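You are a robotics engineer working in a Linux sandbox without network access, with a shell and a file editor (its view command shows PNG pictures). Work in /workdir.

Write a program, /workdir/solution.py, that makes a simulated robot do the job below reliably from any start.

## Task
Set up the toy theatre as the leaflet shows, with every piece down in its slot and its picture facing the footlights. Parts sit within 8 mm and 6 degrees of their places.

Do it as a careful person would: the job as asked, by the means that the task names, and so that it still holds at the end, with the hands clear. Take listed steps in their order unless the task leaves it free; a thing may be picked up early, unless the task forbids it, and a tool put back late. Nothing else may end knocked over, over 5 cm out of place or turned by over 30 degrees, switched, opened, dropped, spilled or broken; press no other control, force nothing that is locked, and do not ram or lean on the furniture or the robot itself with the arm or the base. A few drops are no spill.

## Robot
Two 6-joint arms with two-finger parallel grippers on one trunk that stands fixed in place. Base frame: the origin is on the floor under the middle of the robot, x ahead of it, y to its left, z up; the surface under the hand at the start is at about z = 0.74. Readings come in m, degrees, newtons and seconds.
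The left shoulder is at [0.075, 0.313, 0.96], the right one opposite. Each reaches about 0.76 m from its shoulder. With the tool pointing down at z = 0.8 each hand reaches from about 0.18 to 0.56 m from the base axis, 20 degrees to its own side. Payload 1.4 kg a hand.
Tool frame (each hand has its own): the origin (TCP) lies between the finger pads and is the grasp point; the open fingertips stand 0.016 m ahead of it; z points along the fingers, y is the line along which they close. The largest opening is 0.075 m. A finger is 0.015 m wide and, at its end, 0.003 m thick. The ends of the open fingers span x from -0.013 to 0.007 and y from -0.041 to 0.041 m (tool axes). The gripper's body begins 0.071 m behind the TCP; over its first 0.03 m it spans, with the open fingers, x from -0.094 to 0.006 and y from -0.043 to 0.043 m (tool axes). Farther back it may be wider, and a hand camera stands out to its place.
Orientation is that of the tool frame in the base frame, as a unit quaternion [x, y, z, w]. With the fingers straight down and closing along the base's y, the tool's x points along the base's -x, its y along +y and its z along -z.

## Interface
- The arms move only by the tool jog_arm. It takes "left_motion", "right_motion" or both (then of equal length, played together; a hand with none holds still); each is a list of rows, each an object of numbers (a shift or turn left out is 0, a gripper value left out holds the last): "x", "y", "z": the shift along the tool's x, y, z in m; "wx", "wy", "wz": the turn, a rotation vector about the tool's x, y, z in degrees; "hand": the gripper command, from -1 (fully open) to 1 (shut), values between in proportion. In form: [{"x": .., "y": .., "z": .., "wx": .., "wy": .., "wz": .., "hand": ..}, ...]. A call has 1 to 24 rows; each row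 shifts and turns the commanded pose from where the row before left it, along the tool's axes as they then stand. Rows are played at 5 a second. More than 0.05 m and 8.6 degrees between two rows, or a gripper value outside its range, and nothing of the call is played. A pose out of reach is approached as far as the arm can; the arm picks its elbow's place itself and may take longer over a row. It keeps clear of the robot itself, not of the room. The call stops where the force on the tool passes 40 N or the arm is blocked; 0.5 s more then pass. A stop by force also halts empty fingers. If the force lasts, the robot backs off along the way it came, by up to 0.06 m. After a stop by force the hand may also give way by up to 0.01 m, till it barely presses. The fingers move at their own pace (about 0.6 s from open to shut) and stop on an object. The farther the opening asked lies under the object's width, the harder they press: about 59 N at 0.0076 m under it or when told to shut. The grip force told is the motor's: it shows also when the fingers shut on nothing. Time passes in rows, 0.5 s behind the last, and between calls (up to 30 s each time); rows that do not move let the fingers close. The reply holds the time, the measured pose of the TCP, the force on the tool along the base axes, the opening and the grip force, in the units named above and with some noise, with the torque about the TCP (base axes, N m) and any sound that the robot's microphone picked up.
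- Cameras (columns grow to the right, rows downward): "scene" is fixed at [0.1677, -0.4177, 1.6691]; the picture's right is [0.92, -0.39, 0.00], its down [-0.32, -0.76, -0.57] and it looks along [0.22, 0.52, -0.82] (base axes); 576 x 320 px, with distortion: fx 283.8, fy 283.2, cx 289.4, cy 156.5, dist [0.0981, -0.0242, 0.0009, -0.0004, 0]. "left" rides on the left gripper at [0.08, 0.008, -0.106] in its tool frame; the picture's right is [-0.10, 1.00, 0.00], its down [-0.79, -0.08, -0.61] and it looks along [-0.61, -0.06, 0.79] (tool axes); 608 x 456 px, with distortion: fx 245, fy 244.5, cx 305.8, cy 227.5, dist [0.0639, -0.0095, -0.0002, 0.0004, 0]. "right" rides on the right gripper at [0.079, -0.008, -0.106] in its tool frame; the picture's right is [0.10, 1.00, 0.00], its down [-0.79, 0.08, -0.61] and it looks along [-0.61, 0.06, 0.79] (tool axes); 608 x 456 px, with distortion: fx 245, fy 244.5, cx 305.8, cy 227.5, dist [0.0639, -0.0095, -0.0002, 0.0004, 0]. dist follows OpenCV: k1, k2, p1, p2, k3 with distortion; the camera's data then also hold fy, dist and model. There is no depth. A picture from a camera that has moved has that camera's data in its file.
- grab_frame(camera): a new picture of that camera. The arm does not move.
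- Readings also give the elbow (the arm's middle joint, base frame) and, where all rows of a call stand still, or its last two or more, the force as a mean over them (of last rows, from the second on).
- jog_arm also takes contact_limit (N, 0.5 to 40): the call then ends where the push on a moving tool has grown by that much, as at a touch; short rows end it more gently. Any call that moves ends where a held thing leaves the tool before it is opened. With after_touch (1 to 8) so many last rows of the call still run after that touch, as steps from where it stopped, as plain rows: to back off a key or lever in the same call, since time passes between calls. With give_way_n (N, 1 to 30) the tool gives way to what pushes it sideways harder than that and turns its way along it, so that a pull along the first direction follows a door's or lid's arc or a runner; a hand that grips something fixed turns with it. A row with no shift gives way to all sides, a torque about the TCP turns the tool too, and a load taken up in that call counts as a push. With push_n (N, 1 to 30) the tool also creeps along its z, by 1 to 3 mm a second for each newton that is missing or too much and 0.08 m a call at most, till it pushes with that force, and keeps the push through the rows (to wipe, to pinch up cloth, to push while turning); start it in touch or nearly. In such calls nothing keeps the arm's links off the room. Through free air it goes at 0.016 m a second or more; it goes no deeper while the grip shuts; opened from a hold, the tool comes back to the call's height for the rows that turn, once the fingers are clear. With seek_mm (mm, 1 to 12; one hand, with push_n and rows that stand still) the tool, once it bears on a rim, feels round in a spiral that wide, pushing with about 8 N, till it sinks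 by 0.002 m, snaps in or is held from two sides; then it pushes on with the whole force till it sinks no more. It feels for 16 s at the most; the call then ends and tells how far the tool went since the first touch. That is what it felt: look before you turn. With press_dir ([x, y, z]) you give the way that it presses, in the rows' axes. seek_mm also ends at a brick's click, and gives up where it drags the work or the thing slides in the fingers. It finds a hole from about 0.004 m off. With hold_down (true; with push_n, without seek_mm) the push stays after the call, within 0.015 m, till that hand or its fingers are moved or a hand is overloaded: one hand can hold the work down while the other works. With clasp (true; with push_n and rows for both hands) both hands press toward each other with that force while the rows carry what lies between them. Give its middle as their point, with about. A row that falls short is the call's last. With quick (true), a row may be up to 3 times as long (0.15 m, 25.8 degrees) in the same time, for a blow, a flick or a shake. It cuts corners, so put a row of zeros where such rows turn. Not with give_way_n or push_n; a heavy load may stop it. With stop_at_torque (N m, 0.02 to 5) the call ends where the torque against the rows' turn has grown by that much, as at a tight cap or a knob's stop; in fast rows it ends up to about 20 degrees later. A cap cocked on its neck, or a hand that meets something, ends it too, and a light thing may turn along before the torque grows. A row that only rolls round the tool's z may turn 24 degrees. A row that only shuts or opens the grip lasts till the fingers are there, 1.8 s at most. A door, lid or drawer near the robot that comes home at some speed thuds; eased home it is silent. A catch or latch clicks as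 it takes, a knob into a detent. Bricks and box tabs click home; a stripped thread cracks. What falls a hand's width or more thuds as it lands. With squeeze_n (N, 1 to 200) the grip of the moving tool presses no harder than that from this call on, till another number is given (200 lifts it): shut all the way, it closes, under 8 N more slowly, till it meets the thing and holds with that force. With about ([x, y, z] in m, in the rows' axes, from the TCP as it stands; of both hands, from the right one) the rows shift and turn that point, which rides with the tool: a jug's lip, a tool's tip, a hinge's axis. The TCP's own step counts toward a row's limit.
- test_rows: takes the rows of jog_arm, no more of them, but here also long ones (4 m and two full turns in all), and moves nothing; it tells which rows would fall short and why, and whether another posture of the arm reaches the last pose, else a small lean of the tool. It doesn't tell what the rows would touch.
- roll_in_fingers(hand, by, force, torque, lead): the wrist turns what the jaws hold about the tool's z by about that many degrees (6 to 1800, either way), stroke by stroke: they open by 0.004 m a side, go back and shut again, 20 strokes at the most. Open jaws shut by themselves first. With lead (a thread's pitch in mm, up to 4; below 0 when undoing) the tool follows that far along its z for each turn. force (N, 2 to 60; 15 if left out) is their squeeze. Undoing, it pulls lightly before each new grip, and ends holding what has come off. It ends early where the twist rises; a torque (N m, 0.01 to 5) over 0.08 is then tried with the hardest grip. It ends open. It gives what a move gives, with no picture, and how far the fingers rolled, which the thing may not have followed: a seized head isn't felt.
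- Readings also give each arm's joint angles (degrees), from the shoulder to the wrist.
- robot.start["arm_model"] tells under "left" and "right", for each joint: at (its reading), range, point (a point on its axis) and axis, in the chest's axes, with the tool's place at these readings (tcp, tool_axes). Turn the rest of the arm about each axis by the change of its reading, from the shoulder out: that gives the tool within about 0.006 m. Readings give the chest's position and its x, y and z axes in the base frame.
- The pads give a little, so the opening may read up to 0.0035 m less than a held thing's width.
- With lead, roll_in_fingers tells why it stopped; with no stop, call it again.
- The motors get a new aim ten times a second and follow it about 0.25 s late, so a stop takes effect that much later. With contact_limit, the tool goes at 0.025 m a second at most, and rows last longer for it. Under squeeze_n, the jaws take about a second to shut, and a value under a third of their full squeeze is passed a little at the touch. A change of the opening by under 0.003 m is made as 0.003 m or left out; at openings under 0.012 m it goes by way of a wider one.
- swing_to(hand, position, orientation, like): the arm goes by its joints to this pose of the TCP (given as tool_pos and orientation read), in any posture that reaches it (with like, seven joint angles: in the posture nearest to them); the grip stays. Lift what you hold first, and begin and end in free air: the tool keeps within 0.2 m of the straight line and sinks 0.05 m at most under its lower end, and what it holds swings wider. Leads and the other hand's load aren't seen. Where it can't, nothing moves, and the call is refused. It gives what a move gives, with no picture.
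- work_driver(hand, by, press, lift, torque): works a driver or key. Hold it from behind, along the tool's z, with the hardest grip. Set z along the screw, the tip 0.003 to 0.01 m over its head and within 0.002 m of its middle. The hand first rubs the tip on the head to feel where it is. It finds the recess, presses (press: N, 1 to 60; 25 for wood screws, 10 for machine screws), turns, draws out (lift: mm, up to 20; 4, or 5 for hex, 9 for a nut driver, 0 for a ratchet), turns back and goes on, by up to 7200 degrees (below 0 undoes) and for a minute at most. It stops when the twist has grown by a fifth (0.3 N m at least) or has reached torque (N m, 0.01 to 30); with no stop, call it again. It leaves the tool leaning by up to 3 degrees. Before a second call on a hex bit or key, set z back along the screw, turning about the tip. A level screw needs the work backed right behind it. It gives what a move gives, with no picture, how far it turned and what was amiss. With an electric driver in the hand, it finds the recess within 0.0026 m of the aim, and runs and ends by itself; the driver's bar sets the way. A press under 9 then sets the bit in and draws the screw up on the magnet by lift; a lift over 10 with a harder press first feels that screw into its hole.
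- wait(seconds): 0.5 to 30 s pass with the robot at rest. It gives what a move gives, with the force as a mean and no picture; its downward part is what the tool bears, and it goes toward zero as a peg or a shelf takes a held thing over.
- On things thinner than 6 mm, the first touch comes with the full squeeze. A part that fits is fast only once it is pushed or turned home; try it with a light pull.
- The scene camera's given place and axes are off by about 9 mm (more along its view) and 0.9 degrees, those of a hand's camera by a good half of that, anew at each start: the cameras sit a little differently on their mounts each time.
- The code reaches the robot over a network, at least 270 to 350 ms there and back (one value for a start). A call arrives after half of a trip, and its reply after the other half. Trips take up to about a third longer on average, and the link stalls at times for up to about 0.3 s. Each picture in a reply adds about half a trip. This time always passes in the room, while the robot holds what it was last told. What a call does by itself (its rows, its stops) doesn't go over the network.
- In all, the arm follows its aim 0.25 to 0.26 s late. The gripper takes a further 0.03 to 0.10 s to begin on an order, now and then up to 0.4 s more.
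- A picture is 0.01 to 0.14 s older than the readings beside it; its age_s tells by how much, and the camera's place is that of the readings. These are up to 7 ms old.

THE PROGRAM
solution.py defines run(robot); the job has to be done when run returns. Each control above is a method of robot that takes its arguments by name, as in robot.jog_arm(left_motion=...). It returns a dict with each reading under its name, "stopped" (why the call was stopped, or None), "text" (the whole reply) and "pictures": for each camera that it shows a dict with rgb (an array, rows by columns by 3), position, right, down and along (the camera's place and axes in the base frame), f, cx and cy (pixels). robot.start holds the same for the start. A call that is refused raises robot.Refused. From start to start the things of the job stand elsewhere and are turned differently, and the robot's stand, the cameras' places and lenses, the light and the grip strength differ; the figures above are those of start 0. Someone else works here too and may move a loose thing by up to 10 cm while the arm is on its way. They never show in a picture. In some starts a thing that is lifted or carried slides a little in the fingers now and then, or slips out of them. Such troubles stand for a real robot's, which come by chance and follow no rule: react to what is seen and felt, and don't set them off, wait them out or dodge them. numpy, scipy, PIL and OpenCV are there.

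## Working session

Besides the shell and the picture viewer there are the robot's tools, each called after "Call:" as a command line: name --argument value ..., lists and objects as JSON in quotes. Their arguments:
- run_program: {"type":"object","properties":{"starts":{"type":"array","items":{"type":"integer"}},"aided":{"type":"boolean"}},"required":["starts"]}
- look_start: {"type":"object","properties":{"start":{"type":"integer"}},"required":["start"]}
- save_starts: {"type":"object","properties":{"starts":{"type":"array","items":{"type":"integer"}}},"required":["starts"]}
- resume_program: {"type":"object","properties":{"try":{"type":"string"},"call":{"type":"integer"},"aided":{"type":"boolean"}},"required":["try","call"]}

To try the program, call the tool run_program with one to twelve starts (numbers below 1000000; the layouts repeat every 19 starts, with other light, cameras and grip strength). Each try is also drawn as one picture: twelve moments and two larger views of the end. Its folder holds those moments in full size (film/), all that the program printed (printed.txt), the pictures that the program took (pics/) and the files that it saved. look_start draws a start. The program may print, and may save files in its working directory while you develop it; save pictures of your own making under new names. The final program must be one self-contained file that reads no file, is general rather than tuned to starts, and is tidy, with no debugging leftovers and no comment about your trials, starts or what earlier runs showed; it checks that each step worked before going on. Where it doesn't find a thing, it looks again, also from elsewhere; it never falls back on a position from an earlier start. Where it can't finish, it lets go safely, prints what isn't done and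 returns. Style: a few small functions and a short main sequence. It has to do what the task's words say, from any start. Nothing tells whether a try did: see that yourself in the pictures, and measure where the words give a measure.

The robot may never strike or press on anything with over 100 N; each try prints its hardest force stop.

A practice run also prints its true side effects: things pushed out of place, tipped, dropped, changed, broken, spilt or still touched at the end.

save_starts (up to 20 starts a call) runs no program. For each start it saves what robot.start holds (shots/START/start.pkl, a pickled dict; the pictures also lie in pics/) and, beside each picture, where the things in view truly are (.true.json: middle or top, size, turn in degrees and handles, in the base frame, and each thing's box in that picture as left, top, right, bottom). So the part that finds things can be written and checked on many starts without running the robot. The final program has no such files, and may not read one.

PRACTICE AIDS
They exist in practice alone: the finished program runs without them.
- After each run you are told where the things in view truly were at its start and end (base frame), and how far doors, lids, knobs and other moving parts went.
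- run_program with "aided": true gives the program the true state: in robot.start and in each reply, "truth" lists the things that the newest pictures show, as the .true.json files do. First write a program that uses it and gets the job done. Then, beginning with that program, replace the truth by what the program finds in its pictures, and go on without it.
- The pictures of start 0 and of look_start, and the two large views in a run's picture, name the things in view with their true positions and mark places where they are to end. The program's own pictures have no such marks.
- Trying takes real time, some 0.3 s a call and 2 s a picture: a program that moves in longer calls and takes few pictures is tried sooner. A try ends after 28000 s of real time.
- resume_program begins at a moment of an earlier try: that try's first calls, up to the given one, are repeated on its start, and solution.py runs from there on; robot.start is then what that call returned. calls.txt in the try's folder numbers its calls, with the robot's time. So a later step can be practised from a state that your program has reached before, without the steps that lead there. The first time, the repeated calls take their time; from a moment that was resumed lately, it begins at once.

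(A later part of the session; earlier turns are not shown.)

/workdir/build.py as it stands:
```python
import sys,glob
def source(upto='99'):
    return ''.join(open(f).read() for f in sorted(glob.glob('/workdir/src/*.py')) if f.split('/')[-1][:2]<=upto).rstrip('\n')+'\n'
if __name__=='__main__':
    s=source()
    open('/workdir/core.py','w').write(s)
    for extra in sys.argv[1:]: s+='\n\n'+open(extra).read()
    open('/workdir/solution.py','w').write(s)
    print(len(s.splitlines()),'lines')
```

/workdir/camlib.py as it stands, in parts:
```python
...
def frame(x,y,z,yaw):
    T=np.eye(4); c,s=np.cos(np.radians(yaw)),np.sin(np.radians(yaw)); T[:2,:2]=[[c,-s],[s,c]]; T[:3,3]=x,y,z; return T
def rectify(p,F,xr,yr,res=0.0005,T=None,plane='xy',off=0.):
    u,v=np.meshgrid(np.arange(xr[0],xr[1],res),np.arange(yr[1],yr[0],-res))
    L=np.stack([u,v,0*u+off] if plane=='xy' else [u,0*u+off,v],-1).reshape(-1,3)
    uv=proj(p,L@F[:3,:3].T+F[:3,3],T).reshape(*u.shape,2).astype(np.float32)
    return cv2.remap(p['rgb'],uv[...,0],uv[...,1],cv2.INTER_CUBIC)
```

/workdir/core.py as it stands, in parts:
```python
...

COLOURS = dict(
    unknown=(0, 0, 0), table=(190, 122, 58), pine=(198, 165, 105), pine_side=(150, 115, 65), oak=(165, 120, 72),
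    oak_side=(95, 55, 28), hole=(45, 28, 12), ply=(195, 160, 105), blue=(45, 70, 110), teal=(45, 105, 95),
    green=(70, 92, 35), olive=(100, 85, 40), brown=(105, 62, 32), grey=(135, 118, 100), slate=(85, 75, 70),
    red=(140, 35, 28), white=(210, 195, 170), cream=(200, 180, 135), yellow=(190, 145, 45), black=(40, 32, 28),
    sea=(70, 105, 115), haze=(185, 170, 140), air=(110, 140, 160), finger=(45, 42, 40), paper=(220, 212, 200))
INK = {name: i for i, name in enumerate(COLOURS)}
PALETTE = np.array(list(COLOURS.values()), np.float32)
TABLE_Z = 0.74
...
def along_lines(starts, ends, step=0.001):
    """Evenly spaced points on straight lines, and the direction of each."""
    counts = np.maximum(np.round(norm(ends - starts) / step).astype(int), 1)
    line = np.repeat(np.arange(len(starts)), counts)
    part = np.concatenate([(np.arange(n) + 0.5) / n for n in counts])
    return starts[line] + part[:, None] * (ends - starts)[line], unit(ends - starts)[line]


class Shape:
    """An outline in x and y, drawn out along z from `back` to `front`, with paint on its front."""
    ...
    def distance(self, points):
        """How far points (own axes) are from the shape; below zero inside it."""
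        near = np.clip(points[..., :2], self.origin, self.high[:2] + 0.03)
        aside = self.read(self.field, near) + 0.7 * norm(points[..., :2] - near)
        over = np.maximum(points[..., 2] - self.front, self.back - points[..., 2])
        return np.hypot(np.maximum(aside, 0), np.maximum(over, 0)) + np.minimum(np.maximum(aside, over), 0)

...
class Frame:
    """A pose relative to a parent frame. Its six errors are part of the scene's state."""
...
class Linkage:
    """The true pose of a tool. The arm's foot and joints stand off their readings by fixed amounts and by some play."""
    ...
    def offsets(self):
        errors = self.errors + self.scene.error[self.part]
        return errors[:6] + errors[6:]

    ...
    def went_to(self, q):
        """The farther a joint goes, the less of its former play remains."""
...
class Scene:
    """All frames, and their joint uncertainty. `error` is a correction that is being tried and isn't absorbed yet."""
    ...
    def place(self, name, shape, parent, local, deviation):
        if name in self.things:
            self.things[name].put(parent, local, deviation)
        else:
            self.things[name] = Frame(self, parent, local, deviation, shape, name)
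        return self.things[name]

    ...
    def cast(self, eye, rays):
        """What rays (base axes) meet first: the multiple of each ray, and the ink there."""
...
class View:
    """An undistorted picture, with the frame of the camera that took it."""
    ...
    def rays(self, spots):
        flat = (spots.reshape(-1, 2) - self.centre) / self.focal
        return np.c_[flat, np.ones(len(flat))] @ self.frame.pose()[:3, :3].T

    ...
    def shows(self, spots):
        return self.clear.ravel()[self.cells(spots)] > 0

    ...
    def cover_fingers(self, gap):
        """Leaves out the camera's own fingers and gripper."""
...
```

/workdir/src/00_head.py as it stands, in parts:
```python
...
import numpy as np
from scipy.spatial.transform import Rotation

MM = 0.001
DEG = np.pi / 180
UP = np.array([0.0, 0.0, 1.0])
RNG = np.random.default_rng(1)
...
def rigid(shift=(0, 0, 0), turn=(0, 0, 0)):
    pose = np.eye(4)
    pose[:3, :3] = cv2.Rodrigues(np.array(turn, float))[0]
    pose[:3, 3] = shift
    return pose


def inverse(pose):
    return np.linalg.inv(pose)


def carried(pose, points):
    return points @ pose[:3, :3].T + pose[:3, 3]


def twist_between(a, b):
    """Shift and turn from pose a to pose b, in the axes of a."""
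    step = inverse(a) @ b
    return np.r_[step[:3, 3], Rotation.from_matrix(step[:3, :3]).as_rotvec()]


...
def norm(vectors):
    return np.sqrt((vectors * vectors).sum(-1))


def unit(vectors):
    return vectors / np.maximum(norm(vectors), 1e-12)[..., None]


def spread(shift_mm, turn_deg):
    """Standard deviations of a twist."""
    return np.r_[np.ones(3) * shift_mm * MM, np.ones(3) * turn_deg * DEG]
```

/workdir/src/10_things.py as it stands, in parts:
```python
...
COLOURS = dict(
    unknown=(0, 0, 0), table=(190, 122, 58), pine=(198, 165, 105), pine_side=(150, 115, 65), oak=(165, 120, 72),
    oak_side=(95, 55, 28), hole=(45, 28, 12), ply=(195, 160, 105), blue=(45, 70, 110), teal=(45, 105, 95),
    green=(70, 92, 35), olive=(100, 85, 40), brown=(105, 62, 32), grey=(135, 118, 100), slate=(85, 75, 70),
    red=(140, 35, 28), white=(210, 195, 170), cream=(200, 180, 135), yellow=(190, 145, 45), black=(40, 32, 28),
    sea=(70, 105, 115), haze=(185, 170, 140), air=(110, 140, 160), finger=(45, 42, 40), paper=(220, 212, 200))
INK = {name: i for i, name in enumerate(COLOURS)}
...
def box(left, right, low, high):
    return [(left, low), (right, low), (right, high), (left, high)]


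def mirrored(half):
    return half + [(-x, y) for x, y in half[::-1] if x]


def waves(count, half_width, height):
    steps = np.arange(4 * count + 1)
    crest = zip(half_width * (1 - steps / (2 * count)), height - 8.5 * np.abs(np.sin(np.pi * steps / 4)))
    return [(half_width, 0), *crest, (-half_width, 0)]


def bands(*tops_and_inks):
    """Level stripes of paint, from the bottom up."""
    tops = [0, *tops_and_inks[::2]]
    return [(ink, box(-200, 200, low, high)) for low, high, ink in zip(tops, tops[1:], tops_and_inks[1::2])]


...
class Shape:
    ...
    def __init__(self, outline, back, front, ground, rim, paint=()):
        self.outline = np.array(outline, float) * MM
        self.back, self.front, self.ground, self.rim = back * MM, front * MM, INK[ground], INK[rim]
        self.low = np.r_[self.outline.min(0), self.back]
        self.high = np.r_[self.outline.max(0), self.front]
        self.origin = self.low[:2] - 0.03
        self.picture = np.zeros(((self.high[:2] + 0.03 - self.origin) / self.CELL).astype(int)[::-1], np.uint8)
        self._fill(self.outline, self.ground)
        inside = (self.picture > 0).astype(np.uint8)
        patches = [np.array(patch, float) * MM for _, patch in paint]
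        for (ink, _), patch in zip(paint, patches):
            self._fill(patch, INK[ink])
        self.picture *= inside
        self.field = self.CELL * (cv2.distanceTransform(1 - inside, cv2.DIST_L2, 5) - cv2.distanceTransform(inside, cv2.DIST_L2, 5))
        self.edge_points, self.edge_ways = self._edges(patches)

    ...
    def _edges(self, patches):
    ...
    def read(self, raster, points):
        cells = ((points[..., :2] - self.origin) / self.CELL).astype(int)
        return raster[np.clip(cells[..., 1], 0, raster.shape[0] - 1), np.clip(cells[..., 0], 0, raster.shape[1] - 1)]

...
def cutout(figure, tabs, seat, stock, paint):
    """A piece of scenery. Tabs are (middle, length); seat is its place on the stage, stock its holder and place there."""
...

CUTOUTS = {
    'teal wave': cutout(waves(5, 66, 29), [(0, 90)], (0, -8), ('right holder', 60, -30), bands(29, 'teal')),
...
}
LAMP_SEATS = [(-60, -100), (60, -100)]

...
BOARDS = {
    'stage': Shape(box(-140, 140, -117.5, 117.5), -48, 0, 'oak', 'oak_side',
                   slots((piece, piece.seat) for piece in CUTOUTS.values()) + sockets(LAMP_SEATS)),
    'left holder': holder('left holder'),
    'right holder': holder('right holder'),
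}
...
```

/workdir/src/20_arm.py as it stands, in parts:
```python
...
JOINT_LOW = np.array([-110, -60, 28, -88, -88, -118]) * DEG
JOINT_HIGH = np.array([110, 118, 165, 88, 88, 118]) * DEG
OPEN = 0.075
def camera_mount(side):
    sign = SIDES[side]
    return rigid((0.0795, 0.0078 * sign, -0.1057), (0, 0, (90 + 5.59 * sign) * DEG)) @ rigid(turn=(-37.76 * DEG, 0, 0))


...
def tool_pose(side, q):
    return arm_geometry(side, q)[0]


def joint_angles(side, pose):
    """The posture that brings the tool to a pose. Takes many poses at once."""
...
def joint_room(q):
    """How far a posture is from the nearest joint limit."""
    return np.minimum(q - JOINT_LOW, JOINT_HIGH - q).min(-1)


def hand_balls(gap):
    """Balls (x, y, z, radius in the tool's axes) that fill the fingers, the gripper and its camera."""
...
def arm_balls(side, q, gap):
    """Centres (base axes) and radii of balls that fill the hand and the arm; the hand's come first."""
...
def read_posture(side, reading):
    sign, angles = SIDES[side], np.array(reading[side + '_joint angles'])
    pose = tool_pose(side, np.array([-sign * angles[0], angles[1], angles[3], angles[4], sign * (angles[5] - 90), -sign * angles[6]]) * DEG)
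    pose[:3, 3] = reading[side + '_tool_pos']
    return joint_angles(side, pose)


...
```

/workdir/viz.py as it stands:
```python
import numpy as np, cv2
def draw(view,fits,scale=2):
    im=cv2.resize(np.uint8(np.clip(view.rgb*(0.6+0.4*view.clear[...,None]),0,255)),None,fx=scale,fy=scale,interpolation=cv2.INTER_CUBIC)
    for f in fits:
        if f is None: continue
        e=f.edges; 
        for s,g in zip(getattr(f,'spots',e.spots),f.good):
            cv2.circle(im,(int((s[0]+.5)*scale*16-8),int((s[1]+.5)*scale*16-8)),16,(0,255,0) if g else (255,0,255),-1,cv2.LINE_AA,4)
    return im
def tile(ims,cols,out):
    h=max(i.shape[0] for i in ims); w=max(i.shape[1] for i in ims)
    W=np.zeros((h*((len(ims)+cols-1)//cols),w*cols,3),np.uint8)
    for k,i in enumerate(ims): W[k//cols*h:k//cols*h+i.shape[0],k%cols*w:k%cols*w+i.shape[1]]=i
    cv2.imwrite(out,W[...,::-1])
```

View /workdir/tmp/m.png

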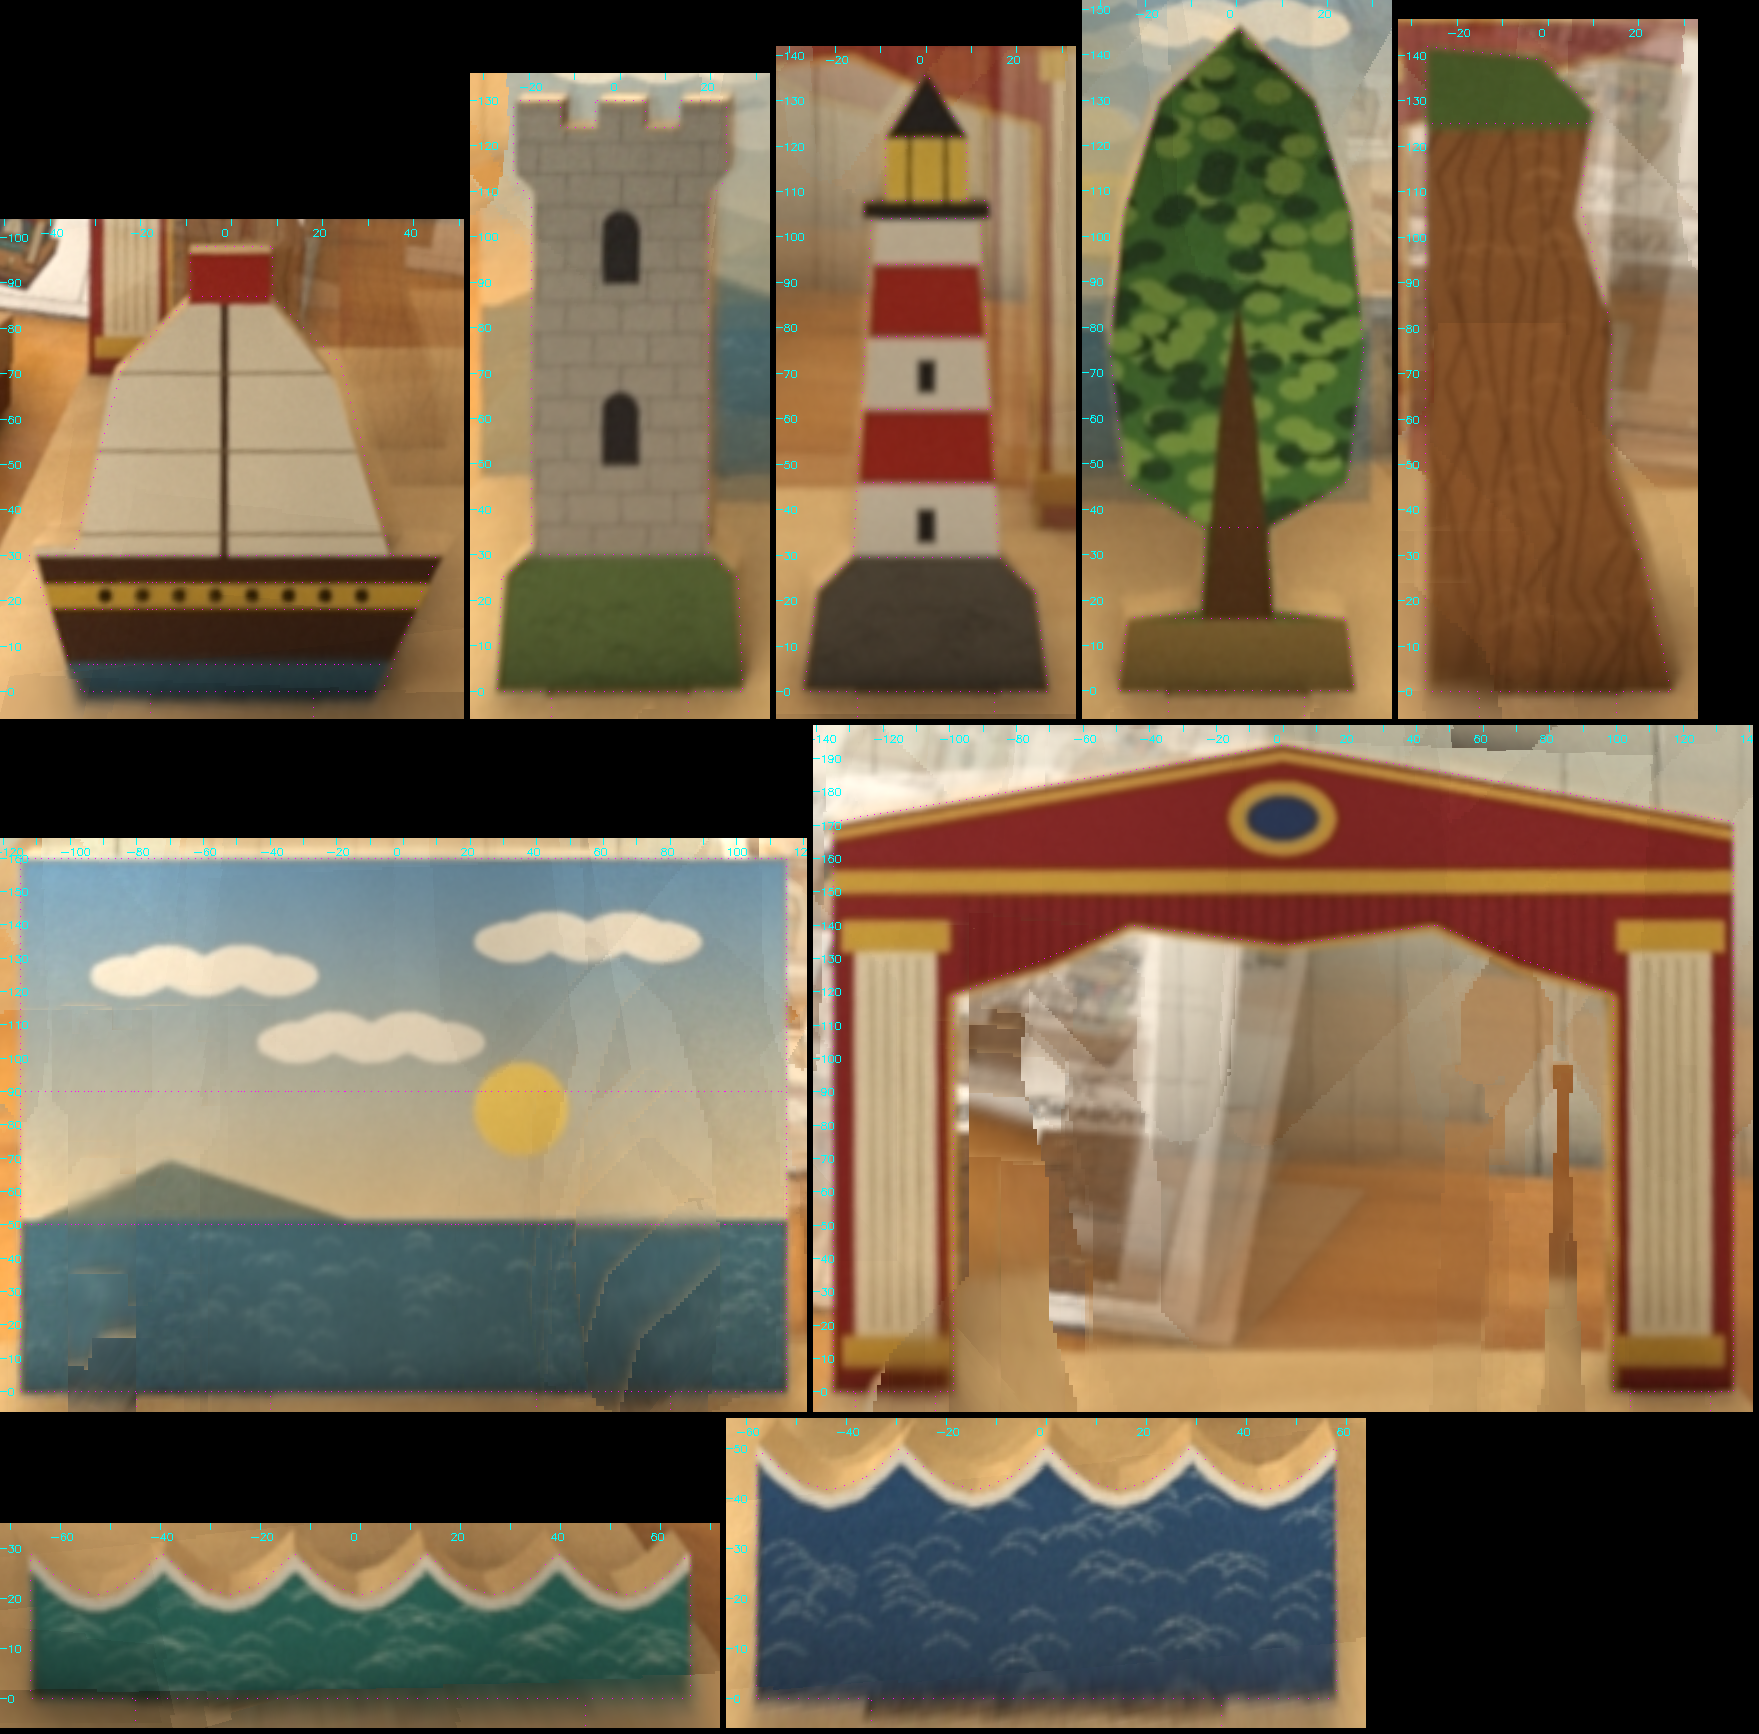

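```bash
cd /workdir && python3 - <<'EOF'
s=open('src/10_things.py').read()
old=s[s.index("def waves("):s.index("def bands(")]
new='''def oval(x, y, half_width, half_height):
    angles = np.arange(24) * np.pi / 12
    return list(zip(x + half_width * np.cos(angles), y + half_height * np.sin(angles)))


def waves(count, half_width, height):
    steps = np.arange(4 * count + 1)
    crest = zip(half_width * (1 - steps / (2 * count)), height - 8.5 * np.abs(np.sin(np.pi * steps / 4)))
    return [(half_width, 0), *crest, (-half_width, 0)]


'''
s=s.replace(old,new)
old=s[s.index("CUTOUTS = {"):s.index("LAMP_SEATS")]
new='''ARCH = mirrored([(0, 133), (46, 139), (70, 127.5), (99, 118), (99, 0), (135, 0), (135, 170), (0, 194)])
CUTOUTS = {
    'teal wave': cutout(waves(5, 66, 29), [(0, 90)], (0, -8), ('right holder', 60, -30), bands(29, 'white') + [('teal', waves(5, 66, 26.2))]),
    'blue wave': cutout(waves(4, 58, 50), [(0, 70)], (0, 60), ('left holder', 0, -30), bands(50, 'white') + [('blue', waves(4, 58, 46.8))]),
    'ship': cutout([(32, 0), (46.5, 31), (35, 31), (22, 71.5), (8.5, 87), (8.5, 98), (-9, 98), (-9, 87), (-25.5, 71.5), (-33.5, 31), (-43, 31), (-33, 0)],
                   [(0, 36)], (5, 26), ('right holder', -70.4, -30),
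                   bands(8, 'blue', 19.4, 'black', 25.2, 'gold', 31, 'black', 86.7, 'cream', 98, 'red')),
    'castle': cutout(mirrored([(27.5, 0), (26, 25), (19.5, 30), (19.5, 109), (23.5, 113), (23.5, 130), (12.5, 130), (12.5, 124), (5.5, 124), (5.5, 130)]),
                     [(0, 30)], (88, 60), ('left holder', -60, 30),
                     bands(29.7, 'green', 130, 'grey') + [('black', box(-4, 4, y, y + 15)) for y in (50, 90)]),
    'lighthouse': cutout(mirrored([(27, 0), (24, 22), (16, 29.5), (12, 104), (13.7, 104), (13.7, 108), (9, 108), (9, 122), (0, 136)]),
                         [(0, 30)], (-88, 60), ('right holder', 60, 30),
                         bands(29.5, 'slate', 46, 'white', 62, 'red', 78, 'white', 94, 'red', 104, 'white', 108, 'black', 122, 'gold', 136, 'black')),
    'tree': cutout(mirrored([(26, 0), (24, 16), (7.5, 17.5), (6.5, 36), (24, 46), (28, 78), (25, 105), (17, 130), (0, 146)]),
                   [(0, 30)], (100, -36), ('left holder', 60, 30),
                   bands(16, 'olive', 146, 'green') + [('bark', mirrored([(8, 16), (7, 36), (0, 85)]))]),
    'cliff': cutout([(27, 0), (22, 28), (12.5, 55), (14, 80), (6.5, 105), (10, 128), (-1, 139), (-27, 142), (-27, 0)],
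                    [(0, 30)], (-100, -36), ('right holder', -60, 30), bands(124.3, 'brown', 142, 'green')),
    'sky': cutout(mirrored([(115, 0), (115, 160)]), [(-60, 40), (60, 40)], (0, 96), ('left holder', 0, 90),
                  bands(51.5, 'sea', 90, 'haze', 125, 'mist', 160, 'air')
                  + [('hill', [(-112, 51.5), (-14, 51.5), (-70, 70)]), ('sun', oval(35.5, 85, 14.3, 14.3))]
                  + [('cloud', oval(x, y, 35, 8)) for x, y in ((-59.5, 126.5), (-9.5, 106.5), (55.5, 136.5))]),
    'arch': cutout(ARCH, [(-116.3, 24), (116.3, 24)], (0, -72), ('right holder', 0, 90),
                   bands(194, 'gold') + [('red', mirrored([(0, 134.3), (46, 140.5), (70, 129), (100.5, 119.3), (100.5, 0), (136, 0), (136, 165.3), (0, 189)])),
                                         ('gold', box(-140, 140, 149.5, 156.5)), ('gold', oval(0, 172, 16, 11.3)), ('blue', oval(0, 172, 11, 7))]
                   + [patch for x in (-117, 117) for patch in (('cream', box(x - 12.5, x + 12.5, 17, 132)),
                                                               ('gold', box(x - 16.5, x + 16, 7, 17)), ('gold', box(x - 16.5, x + 16, 132, 141.5)))]),
}
'''
s=s.replace(old,new)
s=s.replace("""        self.edge_points, self.edge_ways = self._edges(patches)""","""        self.edge_points, self.edge_ways = self._edges([patch for (ink, _), patch in zip(paint, patches) if ink not in BLENDING])""")
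s=s.replace("yellow=(190, 145, 45)","gold=(190, 145, 45), bark=(60,40,20), hill=(90,100,85), sun=(190,160,70), cloud=(210,190,160), mist=(140,140,130)")
s=s.replace("INK = {","BLENDING = ('haze', 'mist', 'air')\nINK = {")
open('src/10_things.py','w').write(s)
EOF
cat > an9.py <<'EOF'
from dev_an import *
out,poses=pickle.load(open('tmp/V13c.pkl','rb'))
sc=Scene()
for n,T in poses.items(): sc.place(n,BOARDS[n] if n in BOARDS else CUTOUTS[n].shape,None,T,np.zeros(6))
h=Frame(sc,None,np.eye(4),np.zeros(6)); cam=Frame(sc,h,np.eye(4),np.zeros(6))
A={k:[] for k in COLOURS}
for o in out:
    cam.local=o['M']; h.local=o['C']@inverse(o['M']); v=View(o['p'],cam); v.cover_fingers(o['gap'])
    sp=np.stack(np.meshgrid(np.arange(0,608,2.),np.arange(0,340,2.)),-1); d,ink=sc.cast(o['C'][:3,3],v.rays(sp)); ink=np.uint8(ink.reshape(sp.shape[:2]))
    k=np.ones((2,2),np.uint8); ok=(cv2.erode(ink,k)==cv2.dilate(ink,k))&v.shows(sp); rgb=v.rgb[:340:2,::2]
    if (ink==INK['pine']).sum()<1500: continue
    g=np.array([200,160,100])/np.median(rgb[ok&(ink==INK['pine'])],0)
    for n,i in INK.items():
        m=ok&(ink==i)
        if m.sum()>8: A[n].append(np.median(rgb[m],0)*g)
print(', '.join(f'{n}={tuple(int(x) for x in np.median(a,0))}' for n,a in A.items() if a))
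EOF
python3 an7.py; python3 an9.py
```

```text
r [(1209, 0.94), (419, 0.74), (111, 0.75)]; l [(874, 0.91), (342, 0.89)]; l [(705, 0.77), (555, 0.93), (314, 0.98)]; l [(920, 0.86), (339, 0.87), (25, 0.72)]; l [(597, 0.91), (115, 0.86), (24, 0.29)]; l [(525, 0.93), (98, 1.0), (44, 0.3)]; l [(561, 0.85), (500, 0.88), (105, 0.69)]; l [(602, 0.93), (563, 0.9), (390, 0.83)]; l [(940, 0.89), (289, 1.0)]; l [(865, 0.87), (258, 1.0)]; r [(1259, 0.92), (270, 0.8), (19, 0.37)]; r [(1421, 0.9), (299, 0.96)]; r [(1199, 0.92), (294, 0.69), (265, 0.82)]; r []; r []; r []; r []; r []; r []; r []; r []; r []; r [(317, 0.71), (75, 0.99)]; r [(507, 0.81), (232, 0.99), (89, 0.7)]; r []; l [(941, 0.86), (350, 0.99)]; l [(1025, 0.88), (225, 0.98)]; l [(1043, 0.88), (186, 0.72)]; l [(1015, 0.85), (111, 0.71)]; l [(919, 0.82), (285, 0.86)]; l [(935, 0.88), (231, 0.98)]; l [(822, 0.91), (370, 1.0), (15, 0.87)]; r [(1218, 0.9), (331, 0.95)]; r [(1532, 0.9), (277, 1.0)]; r [(1166, 0.88), (158, 0.96)]; r [(1569, 0.85), (33, 0.79)]; r [(1409, 0.86), (256, 0.82)]; r [(1247, 0.92), (158, 1.0)]; r [(622, 0.86), (263, 0.97), (24, 0.46)]; r [(347, 0.88), (213, 0.98)]; r [(226, 0.93), (169, 0.97)]; r [(332, 0.83), (251, 1.0)]; r [(456, 0.47)]; 
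stage [ 0.39 -0.39 -0.07 -0.02 -0.    0.19]
left holder [-0.14  0.09  0.07  0.   -0.01 -0.28]
right holder [-0.29  0.25  0.01  0.   -0.01 -0.18]
teal wave [ 0.22 -0.63 -0.22  1.03  0.04 -0.07]
blue wave [-0.13 -0.65 -0.45  0.72  0.04  0.12]
ship [-0.51  0.57 -0.25  0.18  0.15 -0.16]
castle [ 0.1  -0.32  0.03 -0.3  -0.62  0.34]
lighthouse [ 0.34 -0.51 -0.11 -0.19  0.35 -0.02]
tree [-0.09 -0.19 -0.25 -0.1   0.07  0.07]
cliff [-0.14 -0.24  0.1  -0.28 -0.07 -0.09]
sky [-0.32 -0.24 -0.2   0.13  0.01  0.08]
arch [ 0.26 -0.32 -0.23 -0.22  0.12 -0.09]
unknown=(220, 218, 190), table=(196, 140, 75), pine=(200, 160, 100), pine_side=(147, 105, 60), oak=(206, 159, 103), oak_side=(98, 57, 25), hole=(76, 48, 22), ply=(199, 158, 97), blue=(50, 67, 77), teal=(51, 91, 75), green=(73, 98, 42), olive=(102, 79, 37), brown=(136, 83, 39), grey=(134, 120, 96), slate=(74, 65, 49), red=(133, 43, 33), white=(198, 183, 152), cream=(203, 180, 136), gold=(174, 128, 52), bark=(73, 49, 23), hill=(106, 110, 88), sun=(209, 173, 78), cloud=(212, 200, 173), mist=(159, 161, 144), black=(55, 37, 26), sea=(63, 89, 91), haze=(187, 168, 132), air=(119, 143, 151)
```

```bash
cd /workdir && python3 - <<'EOF'
s=open('src/10_things.py').read()
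old=s[s.index("COLOURS = dict("):s.index("BLENDING =")]
new='''COLOURS = dict(
    unknown=(0, 0, 0), table=(198, 130, 62), pine=(200, 160, 100), pine_side=(147, 105, 60), oak=(188, 140, 86),
    oak_side=(104, 60, 28), hole=(64, 40, 20), ply=(199, 158, 97), finger=(45, 42, 40), paper=(220, 210, 190),
    blue=(48, 68, 92), teal=(48, 94, 78), green=(73, 98, 42), olive=(102, 79, 37), brown=(130, 80, 38), bark=(73, 49, 23),
    grey=(134, 120, 96), slate=(74, 65, 49), black=(55, 37, 26), red=(133, 40, 31), gold=(176, 130, 52),
    white=(204, 190, 160), cream=(203, 180, 136), sea=(63, 89, 91), hill=(106, 110, 88), sun=(209, 173, 78),
    cloud=(212, 200, 173), haze=(187, 168, 132), mist=(159, 161, 144), air=(119, 143, 151))
'''
s=s.replace(old,new)
s=s.replace("""[(0, 36)], (5, 26), ('right holder', -70.4, -30)""","""[(0, 36)], (5, 26), ('right holder', -70.6, -30)""")
open('src/10_things.py','w').write(s)
EOF
cat src/20_arm.py | sed -n 1,40p; python3 - <<'EOF'
import pickle,numpy as np
for run in ('006_start13','006_start32'):
    log=pickle.load(open(f'/workdir/runs/{run}/log.pkl','rb'))
    print(run); print(log[1]['text'][:900] if run[-2:]=='13' else '')
    for r in log[-34:]:
        print(r['tag'],r['time_s'],np.round(np.array(r['left_joint angles'])[[0,1,3,4,5,6]]-r['cmd'],1),r['left_force'],r['left_tool_pos'][2]) if run[-2:]=='13' else 0
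EOF
```

```text
# ---------------------------------------------------------------- the arms
# Joint angles are counted so that both arms are alike: swing, shoulder, elbow, pitch, yaw and roll.

SIDES = {'left': 1, 'right': -1}
UPPER_ARM, FOREARM, FOREARM_KINK, WRIST = 0.264, 0.2522, 13.76 * DEG, 0.074
WRIST_TO_TCP = np.array([0.0444, 0, 0.1662])
JOINT_LOW = np.array([-110, -60, 28, -88, -88, -118]) * DEG
JOINT_HIGH = np.array([110, 118, 165, 88, 88, 118]) * DEG
OPEN = 0.075


def camera_mount(side):
    sign = SIDES[side]
    return rigid((0.0795, 0.0078 * sign, -0.1057), (0, 0, (90 + 5.59 * sign) * DEG)) @ rigid(turn=(-37.76 * DEG, 0, 0))


def finger_outlines(gap):
    """The two fingers as their own camera sees them, from the inner root round the tip to the outer root."""
    one = np.array([(-46, 2, -30.4), (-18.4, 0.4, 1.4), (-5.3, 0.3, 15.6), (4.5, 0.5, 16), (6.1, 2.7, 16.1), (5.9, 7.9, -11.5), (6.7, 23.1, -50.4)])
    one = one * MM + [0, gap / 2, 0]
    return one, (one * [1, -1, 1])[::-1]


def shoulder(side):
    return np.array([0.06, 0.3 * SIDES[side], 0.96])


def arm_geometry(side, q):
    """Tool pose, and a point on and the direction of each joint's axis. Takes many postures at once."""
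    def leaning(angle):
        return ahead * np.sin(angle)[..., None] + UP * np.cos(angle)[..., None]

    swing, lift, bend, pitch, yaw, roll = np.moveaxis(q, -1, 0)
    ahead = np.stack([np.cos(swing), np.sin(swing), 0 * swing], -1)
    across = np.cross(UP, ahead)
    root = shoulder(side) + 0 * ahead
    top = root + 0.02 * ahead
    elbow = top + UPPER_ARM * leaning(lift)
    wrist = elbow + FOREARM * leaning(lift + bend - FOREARM_KINK)
006_start13
time_s: 4.4
left_tool_pos: [0.3398, 0.0203, 0.9]
left_orientation: [0.64, 0.768, -0.002, 0.001]
left_force: [-5.6, 5.2, -0.9]
left_moment: [-0.03, 0.09, 0.06]
left_finger_gap: 0.0751
left_finger_force: 0.0
left_joint angles: [48.2, 37.7, 0.0, 72.6, 69.7, 89.8, -31.3]
left_elbow: [0.181, 0.1651, 1.169]
right_tool_pos: [0.3173, -0.2359, 1.0263]
right_orientation: [0.0, 1.0, 0.004, 0.005]
right_force: [0.7, 1.1, 0.4]
right_moment: [0.01, 0.01, -0.01]
right_finger_gap: 0.0751
right_finger_force: 0.0
right_joint angles: [11.8, 8.1, 0.0, 85.3, 86.0, 89.6, 11.8]
right_elbow: [0.116, -0.288, 1.2211]
left joints allow a turn about the tool's z of: [80.0, -150.0]
chest position: [-0.0, 0.0, 0.96]
chest axes: [[1.0, 0.0, 0.0], [0.0, 1.0, 0.0], [0.0, 0.0, 1.0]]
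head pan, tilt: [-3.2, 61.4]
j5 86.2 [ 0.1 -0.1  0.3 -0.  -0.  -0.5] [-2.3, 3.0, -0.7] 0.8993
j5 87.3 [ 0.1 -0.1  0.2  0.1 -0.  -0.2] [-2.0, 2.7, -1.2] 0.8999
j5 88.3 [ 0.1 -0.1  0.1  0.1  0.1  0.2] [-2.4, 2.3, -1.1] 0.9002
j5 89.3 [ 0.1 -0.1  0.1 -0.   0.1  0.3] [-0.2, 0.7, 0.0] 0.9004
j5 90.4 [-0.  -0.1  0.1 -0.   0.1  0.5] [-1.7, 0.8, -0.3] 0.9003
j5 91.5 [-0.  -0.1  0.1 -0.   0.1  0.6] [-0.6, 0.0, 0.5] 0.9003
j5 92.5 [ 0.1 -0.1  0.1 -0.   0.1  0.5] [1.1, -0.4, 0.4] 0.9001
j5 93.6 [ 0.1 -0.1  0.1 -0.   0.1  0.3] [0.7, -1.0, 0.3] 0.9003
j5 94.9 [-0.  -0.1  0.1 -0.2  0.1 -0.6] [1.0, -0.8, 0.8] 0.9001
j5 96.1 [ 0.1 -0.1  0.3 -0.3  0.1  0.6] [-2.9, 2.8, -0.2] 0.899
wait 100.5 [-0.  -0.1  0.3 -0.4  0.1  0.4] [-0.1, 0.6, 0.2] 0.8991
slow 103.0 [0.3 0.7 0.7 0.1 0.6 0.5] [0.3, -0.7, -1.1] 0.9221
slow 105.4 [-0.4 -0.3  0.  -0.1 -0.3 -0.5] [1.8, -1.4, 0.6] 0.9217
slow 107.8 [-0.2 -0.6  0.1 -0.2 -0.2 -0.5] [-0.7, 0.9, 0.3] 0.9131
slow 110.3 [-0.3 -0.8  0.2 -0.2 -0.4 -0.4] [2.4, -0.9, 1.2] 0.9038
slow 112.7 [-0.4 -1.   0.4 -0.3 -0.6 -0.5] [-0.1, 0.3, 1.1] 0.8955
slow 115.2 [-0.3 -0.6  0.3 -0.2 -0.4 -0.5] [-1.2, 1.9, 0.4] 0.8847
back 116.2 [0.5 1.1 0.3 0.1 0.6 0.4] [-3.8, 2.4, -1.8] 0.8916
low 117.9 [ 0.2 -0.5 -0.4  0.2  0.2  0.3] [0.3, -0.6, 0.7] 0.8254
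press 119.5 [ 0.3 -0.8  0.1  0.   0.2  0.4] [0.1, -1.0, 2.2] 0.8146
press 120.5 [ 0.2 -0.6 -0.2  0.3  0.2  0.3] [-1.2, 1.4, 1.7] 0.8099
press 121.8 [ 0.2 -0.9 -0.5  0.4  0.2  0.3] [0.9, -2.7, 3.5] 0.8077
press 122.8 [ 0.2 -1.2 -0.9  1.2  0.2  0.3] [-0.3, -1.0, 5.2] 0.8072
press 123.8 [ 0.2 -1.8 -1.2  2.   0.3  0.3] [-1.3, -0.9, 7.4] 0.8069
press 124.9 [ 0.2 -2.3 -1.4  2.8  0.4  0.3] [-1.9, -1.2, 9.5] 0.8065
press 125.9 [ 0.3 -2.8 -1.6  3.4  0.5  0.3] [-0.3, -3.1, 11.3] 0.806
press 127.0 [ 0.4 -3.3 -1.8  4.1  0.7  0.4] [-1.6, -0.9, 13.3] 0.8056
press 128.0 [ 0.6 -3.9 -2.   4.8  1.   0.6] [-2.2, -0.9, 14.3] 0.8053
press 129.1 [ 0.6 -4.4 -2.1  5.5  1.   0.6] [-3.2, -1.0, 16.5] 0.8049
lift 130.7 [ 0.5 -2.8 -1.5  3.2  1.   0.5] [-1.2, -2.0, 10.9] 0.8059
lift 131.7 [ 0.5 -1.9 -0.9  1.6  1.   0.5] [-1.4, -1.0, 6.5] 0.8066
lift 132.8 [ 0.5 -1.  -0.2  0.2  0.9  0.5] [0.1, -2.1, 2.1] 0.8071
lift 133.8 [ 0.3  0.  -0.2  0.2  0.6  0.4] [-3.7, 2.5, 0.7] 0.8109
lift 134.9 [ 0.2  0.8  0.3 -0.2  0.5  0.3] [0.2, -1.5, -1.1] 0.8142
006_start32
```

```bash
cd /workdir && cat > src/50_motion.py <<'EOF'

# ---------------------------------------------------------------- moving an arm

class Trouble(Exception):
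    """A step didn't go as planned."""


class Servo:
    """Each joint rests short of its command by a bias and a friction band; both are learnt from move to move."""

    def __init__(self):
        self.values = np.c_[np.zeros(6), [0.3, 0.8, 0.4, 0.3, 0.4, 0.5]] * DEG
        self.covariance = np.tile(np.diag([0.4, 0.12]) ** 2, (6, 1, 1)) * DEG ** 2

    def lead(self, ways):
        return self.values[:, 0] + self.values[:, 1] * ways

    def doubt(self, deviation):
        self.covariance[:, 0, 0] += deviation ** 2

    def learn(self, ways, short):
        slopes = np.c_[np.ones(6), ways]
        gain = np.einsum('jab,jb->ja', self.covariance, slopes)
        total = (gain * slopes).sum(1) + (0.15 * DEG + 0.5 * (1 - np.abs(ways)) * self.values[:, 1]) ** 2
        self.values = self.values + gain * ((short - self.lead(ways)) / total)[:, None]
        self.covariance = self.covariance - gain[:, :, None] * gain[:, None] / total[:, None, None]


class Arm:
    def __init__(self, robot, scene, side):
        self.robot, self.scene, self.side = robot, scene, side
        self.link = Linkage(scene, side, read_posture(side, robot.start))
        self.camera = Frame(scene, self.link, camera_mount(side), spread(np.array([3, 3, 8]), 0.3))
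        self.servo, self.aim = Servo(), self.link.q
        self.reading, self.load = robot.start, None

    @property
    def q(self):
        return self.link.q

    @property
    def gap(self):
        return self.reading[self.side + '_finger_gap']

    def pose(self, q=None):
        """True tool poses at read postures."""
        return self.link.foot.pose() @ tool_pose(self.side, (self.q if q is None else q) + self.link.offsets())

    def reach(self, poses):
        """Read postures for true tool poses."""
        return joint_angles(self.side, inverse(self.link.foot.pose()) @ poses) - self.link.offsets()

    def room(self, q):
        return np.minimum(joint_room(q), joint_room(q + self.link.offsets()))

    def balls(self, q=None, gap=None):
        centres, radii = arm_balls(self.side, (self.q if q is None else q) + self.link.offsets(), self.gap if gap is None else gap)
        return carried(self.link.foot.pose(), centres), radii

    def jog(self, rows, **options):
        try:
            self.reading = self.robot.jog_arm(**{self.side + '_motion': rows}, **options)
        except self.robot.Refused as refusal:
            raise Trouble(f'a move was refused: {refusal}')
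        self.link.went_to(read_posture(self.side, self.reading))
        if self.reading['stopped'] or 'out of reach' in self.reading['text']:
            self.lose_aim()
            raise Trouble(f'the {self.side} arm was stopped: {self.reading["stopped"] or "out of reach"}')

    def lose_aim(self):
        self.aim = self.q
        self.servo.doubt(0.5 * DEG)

    def follow(self, postures, free=True, **options):
        """Goes through the postures, one a row. Joints are led by what their friction holds back."""
        postures = np.vstack([self.q, postures])
        ways, aims = np.zeros(6), [self.aim]
        for before, after in zip(postures, postures[1:]):
            ways = np.clip(ways + (after - before) / (0.1 * DEG), -1, 1)
            aims.append(np.clip(after + self.servo.lead(ways), JOINT_LOW + 0.3 * DEG, JOINT_HIGH - 0.3 * DEG))
        rows = [row for a, b in zip(aims, aims[1:]) for row in self.rows(a, b)]
        for first in range(0, len(rows), 24):
            self.jog(rows[first:first + 24], **options)
        self.aim = aims[-1]
        if free:
            self.servo.doubt(0.02 * DEG + 0.006 * np.abs(postures[-1] - postures[0]).max())
            self.servo.learn(ways, self.aim - self.q)

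    def rows(self, a, b):
        step = twist_between(tool_pose(self.side, a), tool_pose(self.side, b))
        if norm(step[:3]) > 0.049 or norm(step[3:]) > 8.4 * DEG:
            return self.rows(a, (a + b) / 2) + self.rows((a + b) / 2, b)
        return [dict(zip(('x', 'y', 'z', 'wx', 'wy', 'wz'), map(float, [*step[:3], *step[3:] / DEG])))]

    def line(self, goals, step=0.008, **options):
        """Takes the tool in straight lines through true poses."""
        poses = [self.pose()]
        for goal in np.reshape(goals, (-1, 4, 4)):
            start, way = poses[-1], twist_between(poses[-1], goal)
            count = int(max(norm(way[:3]), 0.15 * norm(way[3:])) / step) + 1
            poses += [start @ rigid(way[:3] * t, way[3:] * t) for t in np.arange(1, count + 1) / count]
        postures = self.reach(np.array(poses[1:]))
        if joint_room(postures).min() < min(-1 * DEG, joint_room(self.q)):
            raise Trouble(f'a short move is beyond the {self.side} arm')
        self.follow(postures, **options)

    def set_gap(self, gap, **options):
        self.jog([{'hand': float(1 - 2 * gap / OPEN)}], **options)

EOF
cat > src/60_paths.py <<'EOF'

# ---------------------------------------------------------------- free ways

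MARGIN = 0.025
STAND = Shape(box(-200, 145, -400, 400), -120, 0, 'finger', 'finger'), rigid((0, 0, 0.86))
POLE = Shape(box(-130, 20, -60, 60), 0, 800, 'finger', 'finger'), rigid((0, 0, 0.86))
BOUNDS = np.array([[-0.2, -0.64, TABLE_Z], [0.85, 0.8, 2]])


def shifted(poses, shift):
    out = np.array(poses)
    out[..., :3, 3] += shift
    return out


def rim_balls(shape):
    """Balls that outline a thing that is carried."""
    ring = np.c_[shape.outline, np.full(len(shape.outline), (shape.back + shape.front) / 2)]
    points = along_lines(ring, np.roll(ring, 1, 0))[0][::9]
    return points, np.full(len(points), (shape.front - shape.back) / 2)


class Space:
    """How far an arm, with what it holds, stays from everything else."""

    def __init__(self, arm, other=None, gap=None, load=None, without=(), poses=None):
        """`load` is a thing and its pose in the tool's axes; `poses` overrides where some things are."""
        self.arm, self.gap = arm, arm.gap if gap is None else gap
        load = load or (arm.load and (arm.load, arm.load.local))
        self.extra = None
        if load:
            points, radii = rim_balls(load[0].shape)
            self.extra, without = (carried(load[1], points), radii), [*without, load[0]]
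        self.solids = [(thing.shape, (poses or {}).get(name, thing.pose())) for name, thing in arm.scene.things.items() if thing not in without]
        self.solids += [STAND, POLE]
        self.others = other.balls() if isinstance(other, Arm) else other

    def balls(self, q):
        centres, radii = self.arm.balls(q, self.gap)
        if self.extra is None:
            return centres, radii
        poses = self.arm.pose(q)
        held = self.extra[0] @ np.swapaxes(poses[:, :3, :3], 1, 2) + poses[:, None, :3, 3]
        return np.concatenate([centres, held], 1), np.r_[radii, self.extra[1]]

    def gaps(self, q, cap=MARGIN * 1.6):
        """For each posture and ball, its distance from the nearest obstacle, up to a cap."""
        centres, radii = self.balls(np.atleast_2d(q))
        points, sizes = centres.reshape(-1, 3), np.tile(radii, len(centres))
        gaps = np.minimum(np.minimum(points - BOUNDS[0], BOUNDS[1] - points).min(1) - sizes, cap)
        for shape, pose in self.solids:
            local = (points - pose[:3, 3]) @ pose[:3, :3]
            near = np.flatnonzero(np.maximum(shape.low - local, local - shape.high).max(1) < sizes + cap)
            gaps[near] = np.minimum(gaps[near], shape.distance(local[near]) - sizes[near])
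        if self.others is not None:
            near = np.flatnonzero(np.maximum(self.others[0].min(0) - points, points - self.others[0].max(0)).max(1) < sizes + cap + 0.05)
            gaps[near] = np.minimum(gaps[near], (cdist(points[near], self.others[0]) - self.others[1]).min(1) - sizes[near])
        gaps = gaps.reshape(len(centres), -1)
        hand = len(hand_balls(0))
        tips = np.r_[np.arange(0, hand, 5), hand - 1, np.arange(hand + LINK_BALLS, len(radii), 2)]
        links = hand + np.arange(3, LINK_BALLS)
        own = norm(centres[:, tips, None] - centres[:, None, links]) - radii[links] - radii[tips, None]
        gaps[:, tips] = np.minimum(gaps[:, tips], own.min(2) + 0.01)
        return gaps

    def clearance(self, q):
        q = np.atleast_2d(q)
        return np.concatenate([self.gaps(q[i:i + 400]).min(1) for i in range(0, len(q), 400)] or [[]])


LEVERS = np.array([0.5, 0.5, 0.45, 0.35, 0.25, 0.2])


def between(a, b, step=0.012):
    count = int(norm((b - a) * LEVERS) / step) + 1
    return a + (b - a) * (np.arange(1, count + 1) / count)[:, None]


def way_out(space, q):
    """Small steps from a tight place into the open, always away from what is nearest."""
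    arm, path = space.arm, [q]
    gaps = space.gaps(q)[0]
    for _ in range(45):
        if gaps.min() >= MARGIN:
            break
        shifts = 0.008 * unit(np.vstack([UP, RNG.standard_normal((50, 3)) + 0.5 * UP]))
        tries = np.vstack([arm.reach(shifted(np.tile(arm.pose(path[-1]), (len(shifts), 1, 1)), shifts)),
                           path[-1] + 0.01 * unit(RNG.standard_normal((30, 6))) / LEVERS])
        tries = tries[(arm.room(tries) > min(2 * DEG, arm.room(path[-1]))) & (norm((tries - path[-1]) * LEVERS) < 0.05)]
        if not len(tries):
            break
        options = space.gaps(tries)
        crowding = (np.maximum(1.4 * MARGIN - np.vstack([options, gaps]), 0) ** 3).sum(1)
        crowding[:-1][options.min(1) < gaps.min() - 0.5 * MM] = np.inf
        best = np.argmin(crowding)
        if best == len(tries):
            break
        path.append(tries[best])
        gaps = options[best]
    return path, gaps.min()


def connect(space, start, goal, margin, rounds=250):
    """Grows two random trees of postures until they meet."""
    def grow(tree, target):
        nearest = int(np.argmin(norm((np.array([q for q, _ in tree]) - target) * LEVERS)))
        steps = between(tree[nearest][0], target, 0.02)
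        count = int(np.argmin(np.r_[space.clearance(steps) >= margin, False]))
        for q in steps[:count][::-5][::-1]:
            tree.append((q, nearest))
            nearest = len(tree) - 1
        return count == len(steps), nearest

    def trace(tree, index):
        return [] if index is None else trace(tree, tree[index][1]) + [tree[index][0]]

    trees, target = ([(start, None)], [(goal, None)]), start
    for turn in range(rounds):
        one, other = trees[turn % 2], trees[1 - turn % 2]
        mine = grow(one, target)[1]
        met, theirs = grow(other, one[mine][0])
        if met:
            path = trace(one, mine) + trace(other, theirs)[::-1]
            return path[::-1] if turn % 2 else path
        middle = start + (goal - start) * RNG.uniform() + np.array([0, -15, -10, 0, 0, 0]) * DEG
        target = np.clip(middle + RNG.standard_normal(6) * RNG.uniform(8, 45) * DEG, JOINT_LOW + 5 * DEG, JOINT_HIGH - 5 * DEG)
    return None


def find_path(space, start, goal):
    """Closely spaced postures from start to goal that keep as far from things as the two ends allow."""
    (leave, left), (arrive, arrived) = way_out(space, start), way_out(space, goal)
    for margin in (min(0.9 * MARGIN, left, arrived) - MM, min(0.5 * MARGIN, left, arrived) - 2 * MM):
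        middle = connect(space, leave[-1], arrive[-1], max(margin, 3 * MM))
        if middle:
            break
    else:
        raise Trouble(f'no free way for the {space.arm.side} arm')
    ends = [(q, clear - MM) for q, clear in zip((start, goal), space.clearance([start, goal]))]
    corners = leave + middle + arrive[::-1]
    path, at = [], 0
    while at < len(corners) - 1:
        for ahead in np.unique(np.geomspace(1, len(corners) - 1 - at, 12).round().astype(int))[::-1] + at:
            steps = between(corners[at], corners[ahead], 0.008)
            need = np.min([clear + 0.15 * norm((steps - q) * LEVERS) for q, clear in ends] + [np.full(len(steps), margin)], 0)
            if ahead == at + 1 or (space.clearance(steps) >= need).all():
                break
        path, at = path + list(steps), ahead
    return np.array(path)


def travel(arm, other, goal, **space_options):
    """Takes an arm to a posture by a free way, the more slowly the nearer it passes things."""
    space = Space(arm, other, **space_options)
    path = find_path(space, arm.q, goal)
    pace = np.clip(1.2 * space.clearance(path), 0.012, 0.045)
    pace = np.min([np.roll(pace, k) for k in range(-3, 4)], 0)
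    pace[-3:] = np.minimum(pace[-3:], 0.02)
    time = np.r_[0, np.cumsum(norm(np.diff(np.vstack([arm.q, path]), axis=0) * LEVERS) / pace)]
    rows = np.linspace(0, time[-1], int(time[-1]) + 2)[1:]
    arm.follow(np.array([np.interp(rows, time, np.r_[arm.q[j], path[:, j]]) for j in range(6)]).T)

EOF
python3 - <<'EOF'
s=open('/workdir/src/00_head.py').read()
s=s.replace("from scipy.spatial.transform","from scipy.spatial.distance import cdist\nfrom scipy.spatial.transform")
open('/workdir/src/00_head.py','w').write(s)
s=open('/workdir/src/20_arm.py').read()
s=s.replace("OPEN = 0.075\n","OPEN = 0.075\nLINK_BALLS = 12\n")
open('/workdir/src/20_arm.py','w').write(s)
EOF
cat > t_leaf.py <<'EOF'
import json,numpy as np
seen=set()
for s in range(19):
    for c in ('scene','left','right'):
        for x in json.load(open(f'shots/{s}/pics/000_{c}.true.json'))['things']:
            if not any(k in x['name'] for k in ('cutout','stage','holder','sky','arch','footlight')) and (s,x['name']) not in seen:
                seen.add((s,x['name'])); print(s,x)
EOF
python3 t_leaf.py | head; python3 - <<'EOF'
import sys; sys.path.insert(0,'/workdir')
from camlib import *
import pickle,viz
ims=[]
for s in range(19):
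    p=pickle.load(open(f'/workdir/shots/{s}/start.pkl','rb'))['pictures']['scene']
    im=rectify(p,frame(0,0,.74,-90),(-1.0,1.0),(0,1.3),0.0044)
    for y in (-.8,-.64,0,.8): u=int((1-y)/.0044); cv2.line(im,(u,0),(u,300),(0,255,255),1)
    for x in (.15,.85): v=int((1.3-x)/.0044); cv2.line(im,(0,v),(460,v),(0,255,255),1)
    cv2.putText(im,str(s),(5,20),0,.7,(255,0,255),2); ims.append(im)
viz.tile(ims,4,'/workdir/tmp/m.png')
EOF
```

```text
13 {'name': 'leaflet', 'centre': [0.651, -0.099, 0.873], 'size': [0.42, 0.193, 0.265], 'yaw': -92.0, 'tilt': 0, 'foot_top_z': [0.74, 1.005], 'box': [234, 26, 380, 125]}
```

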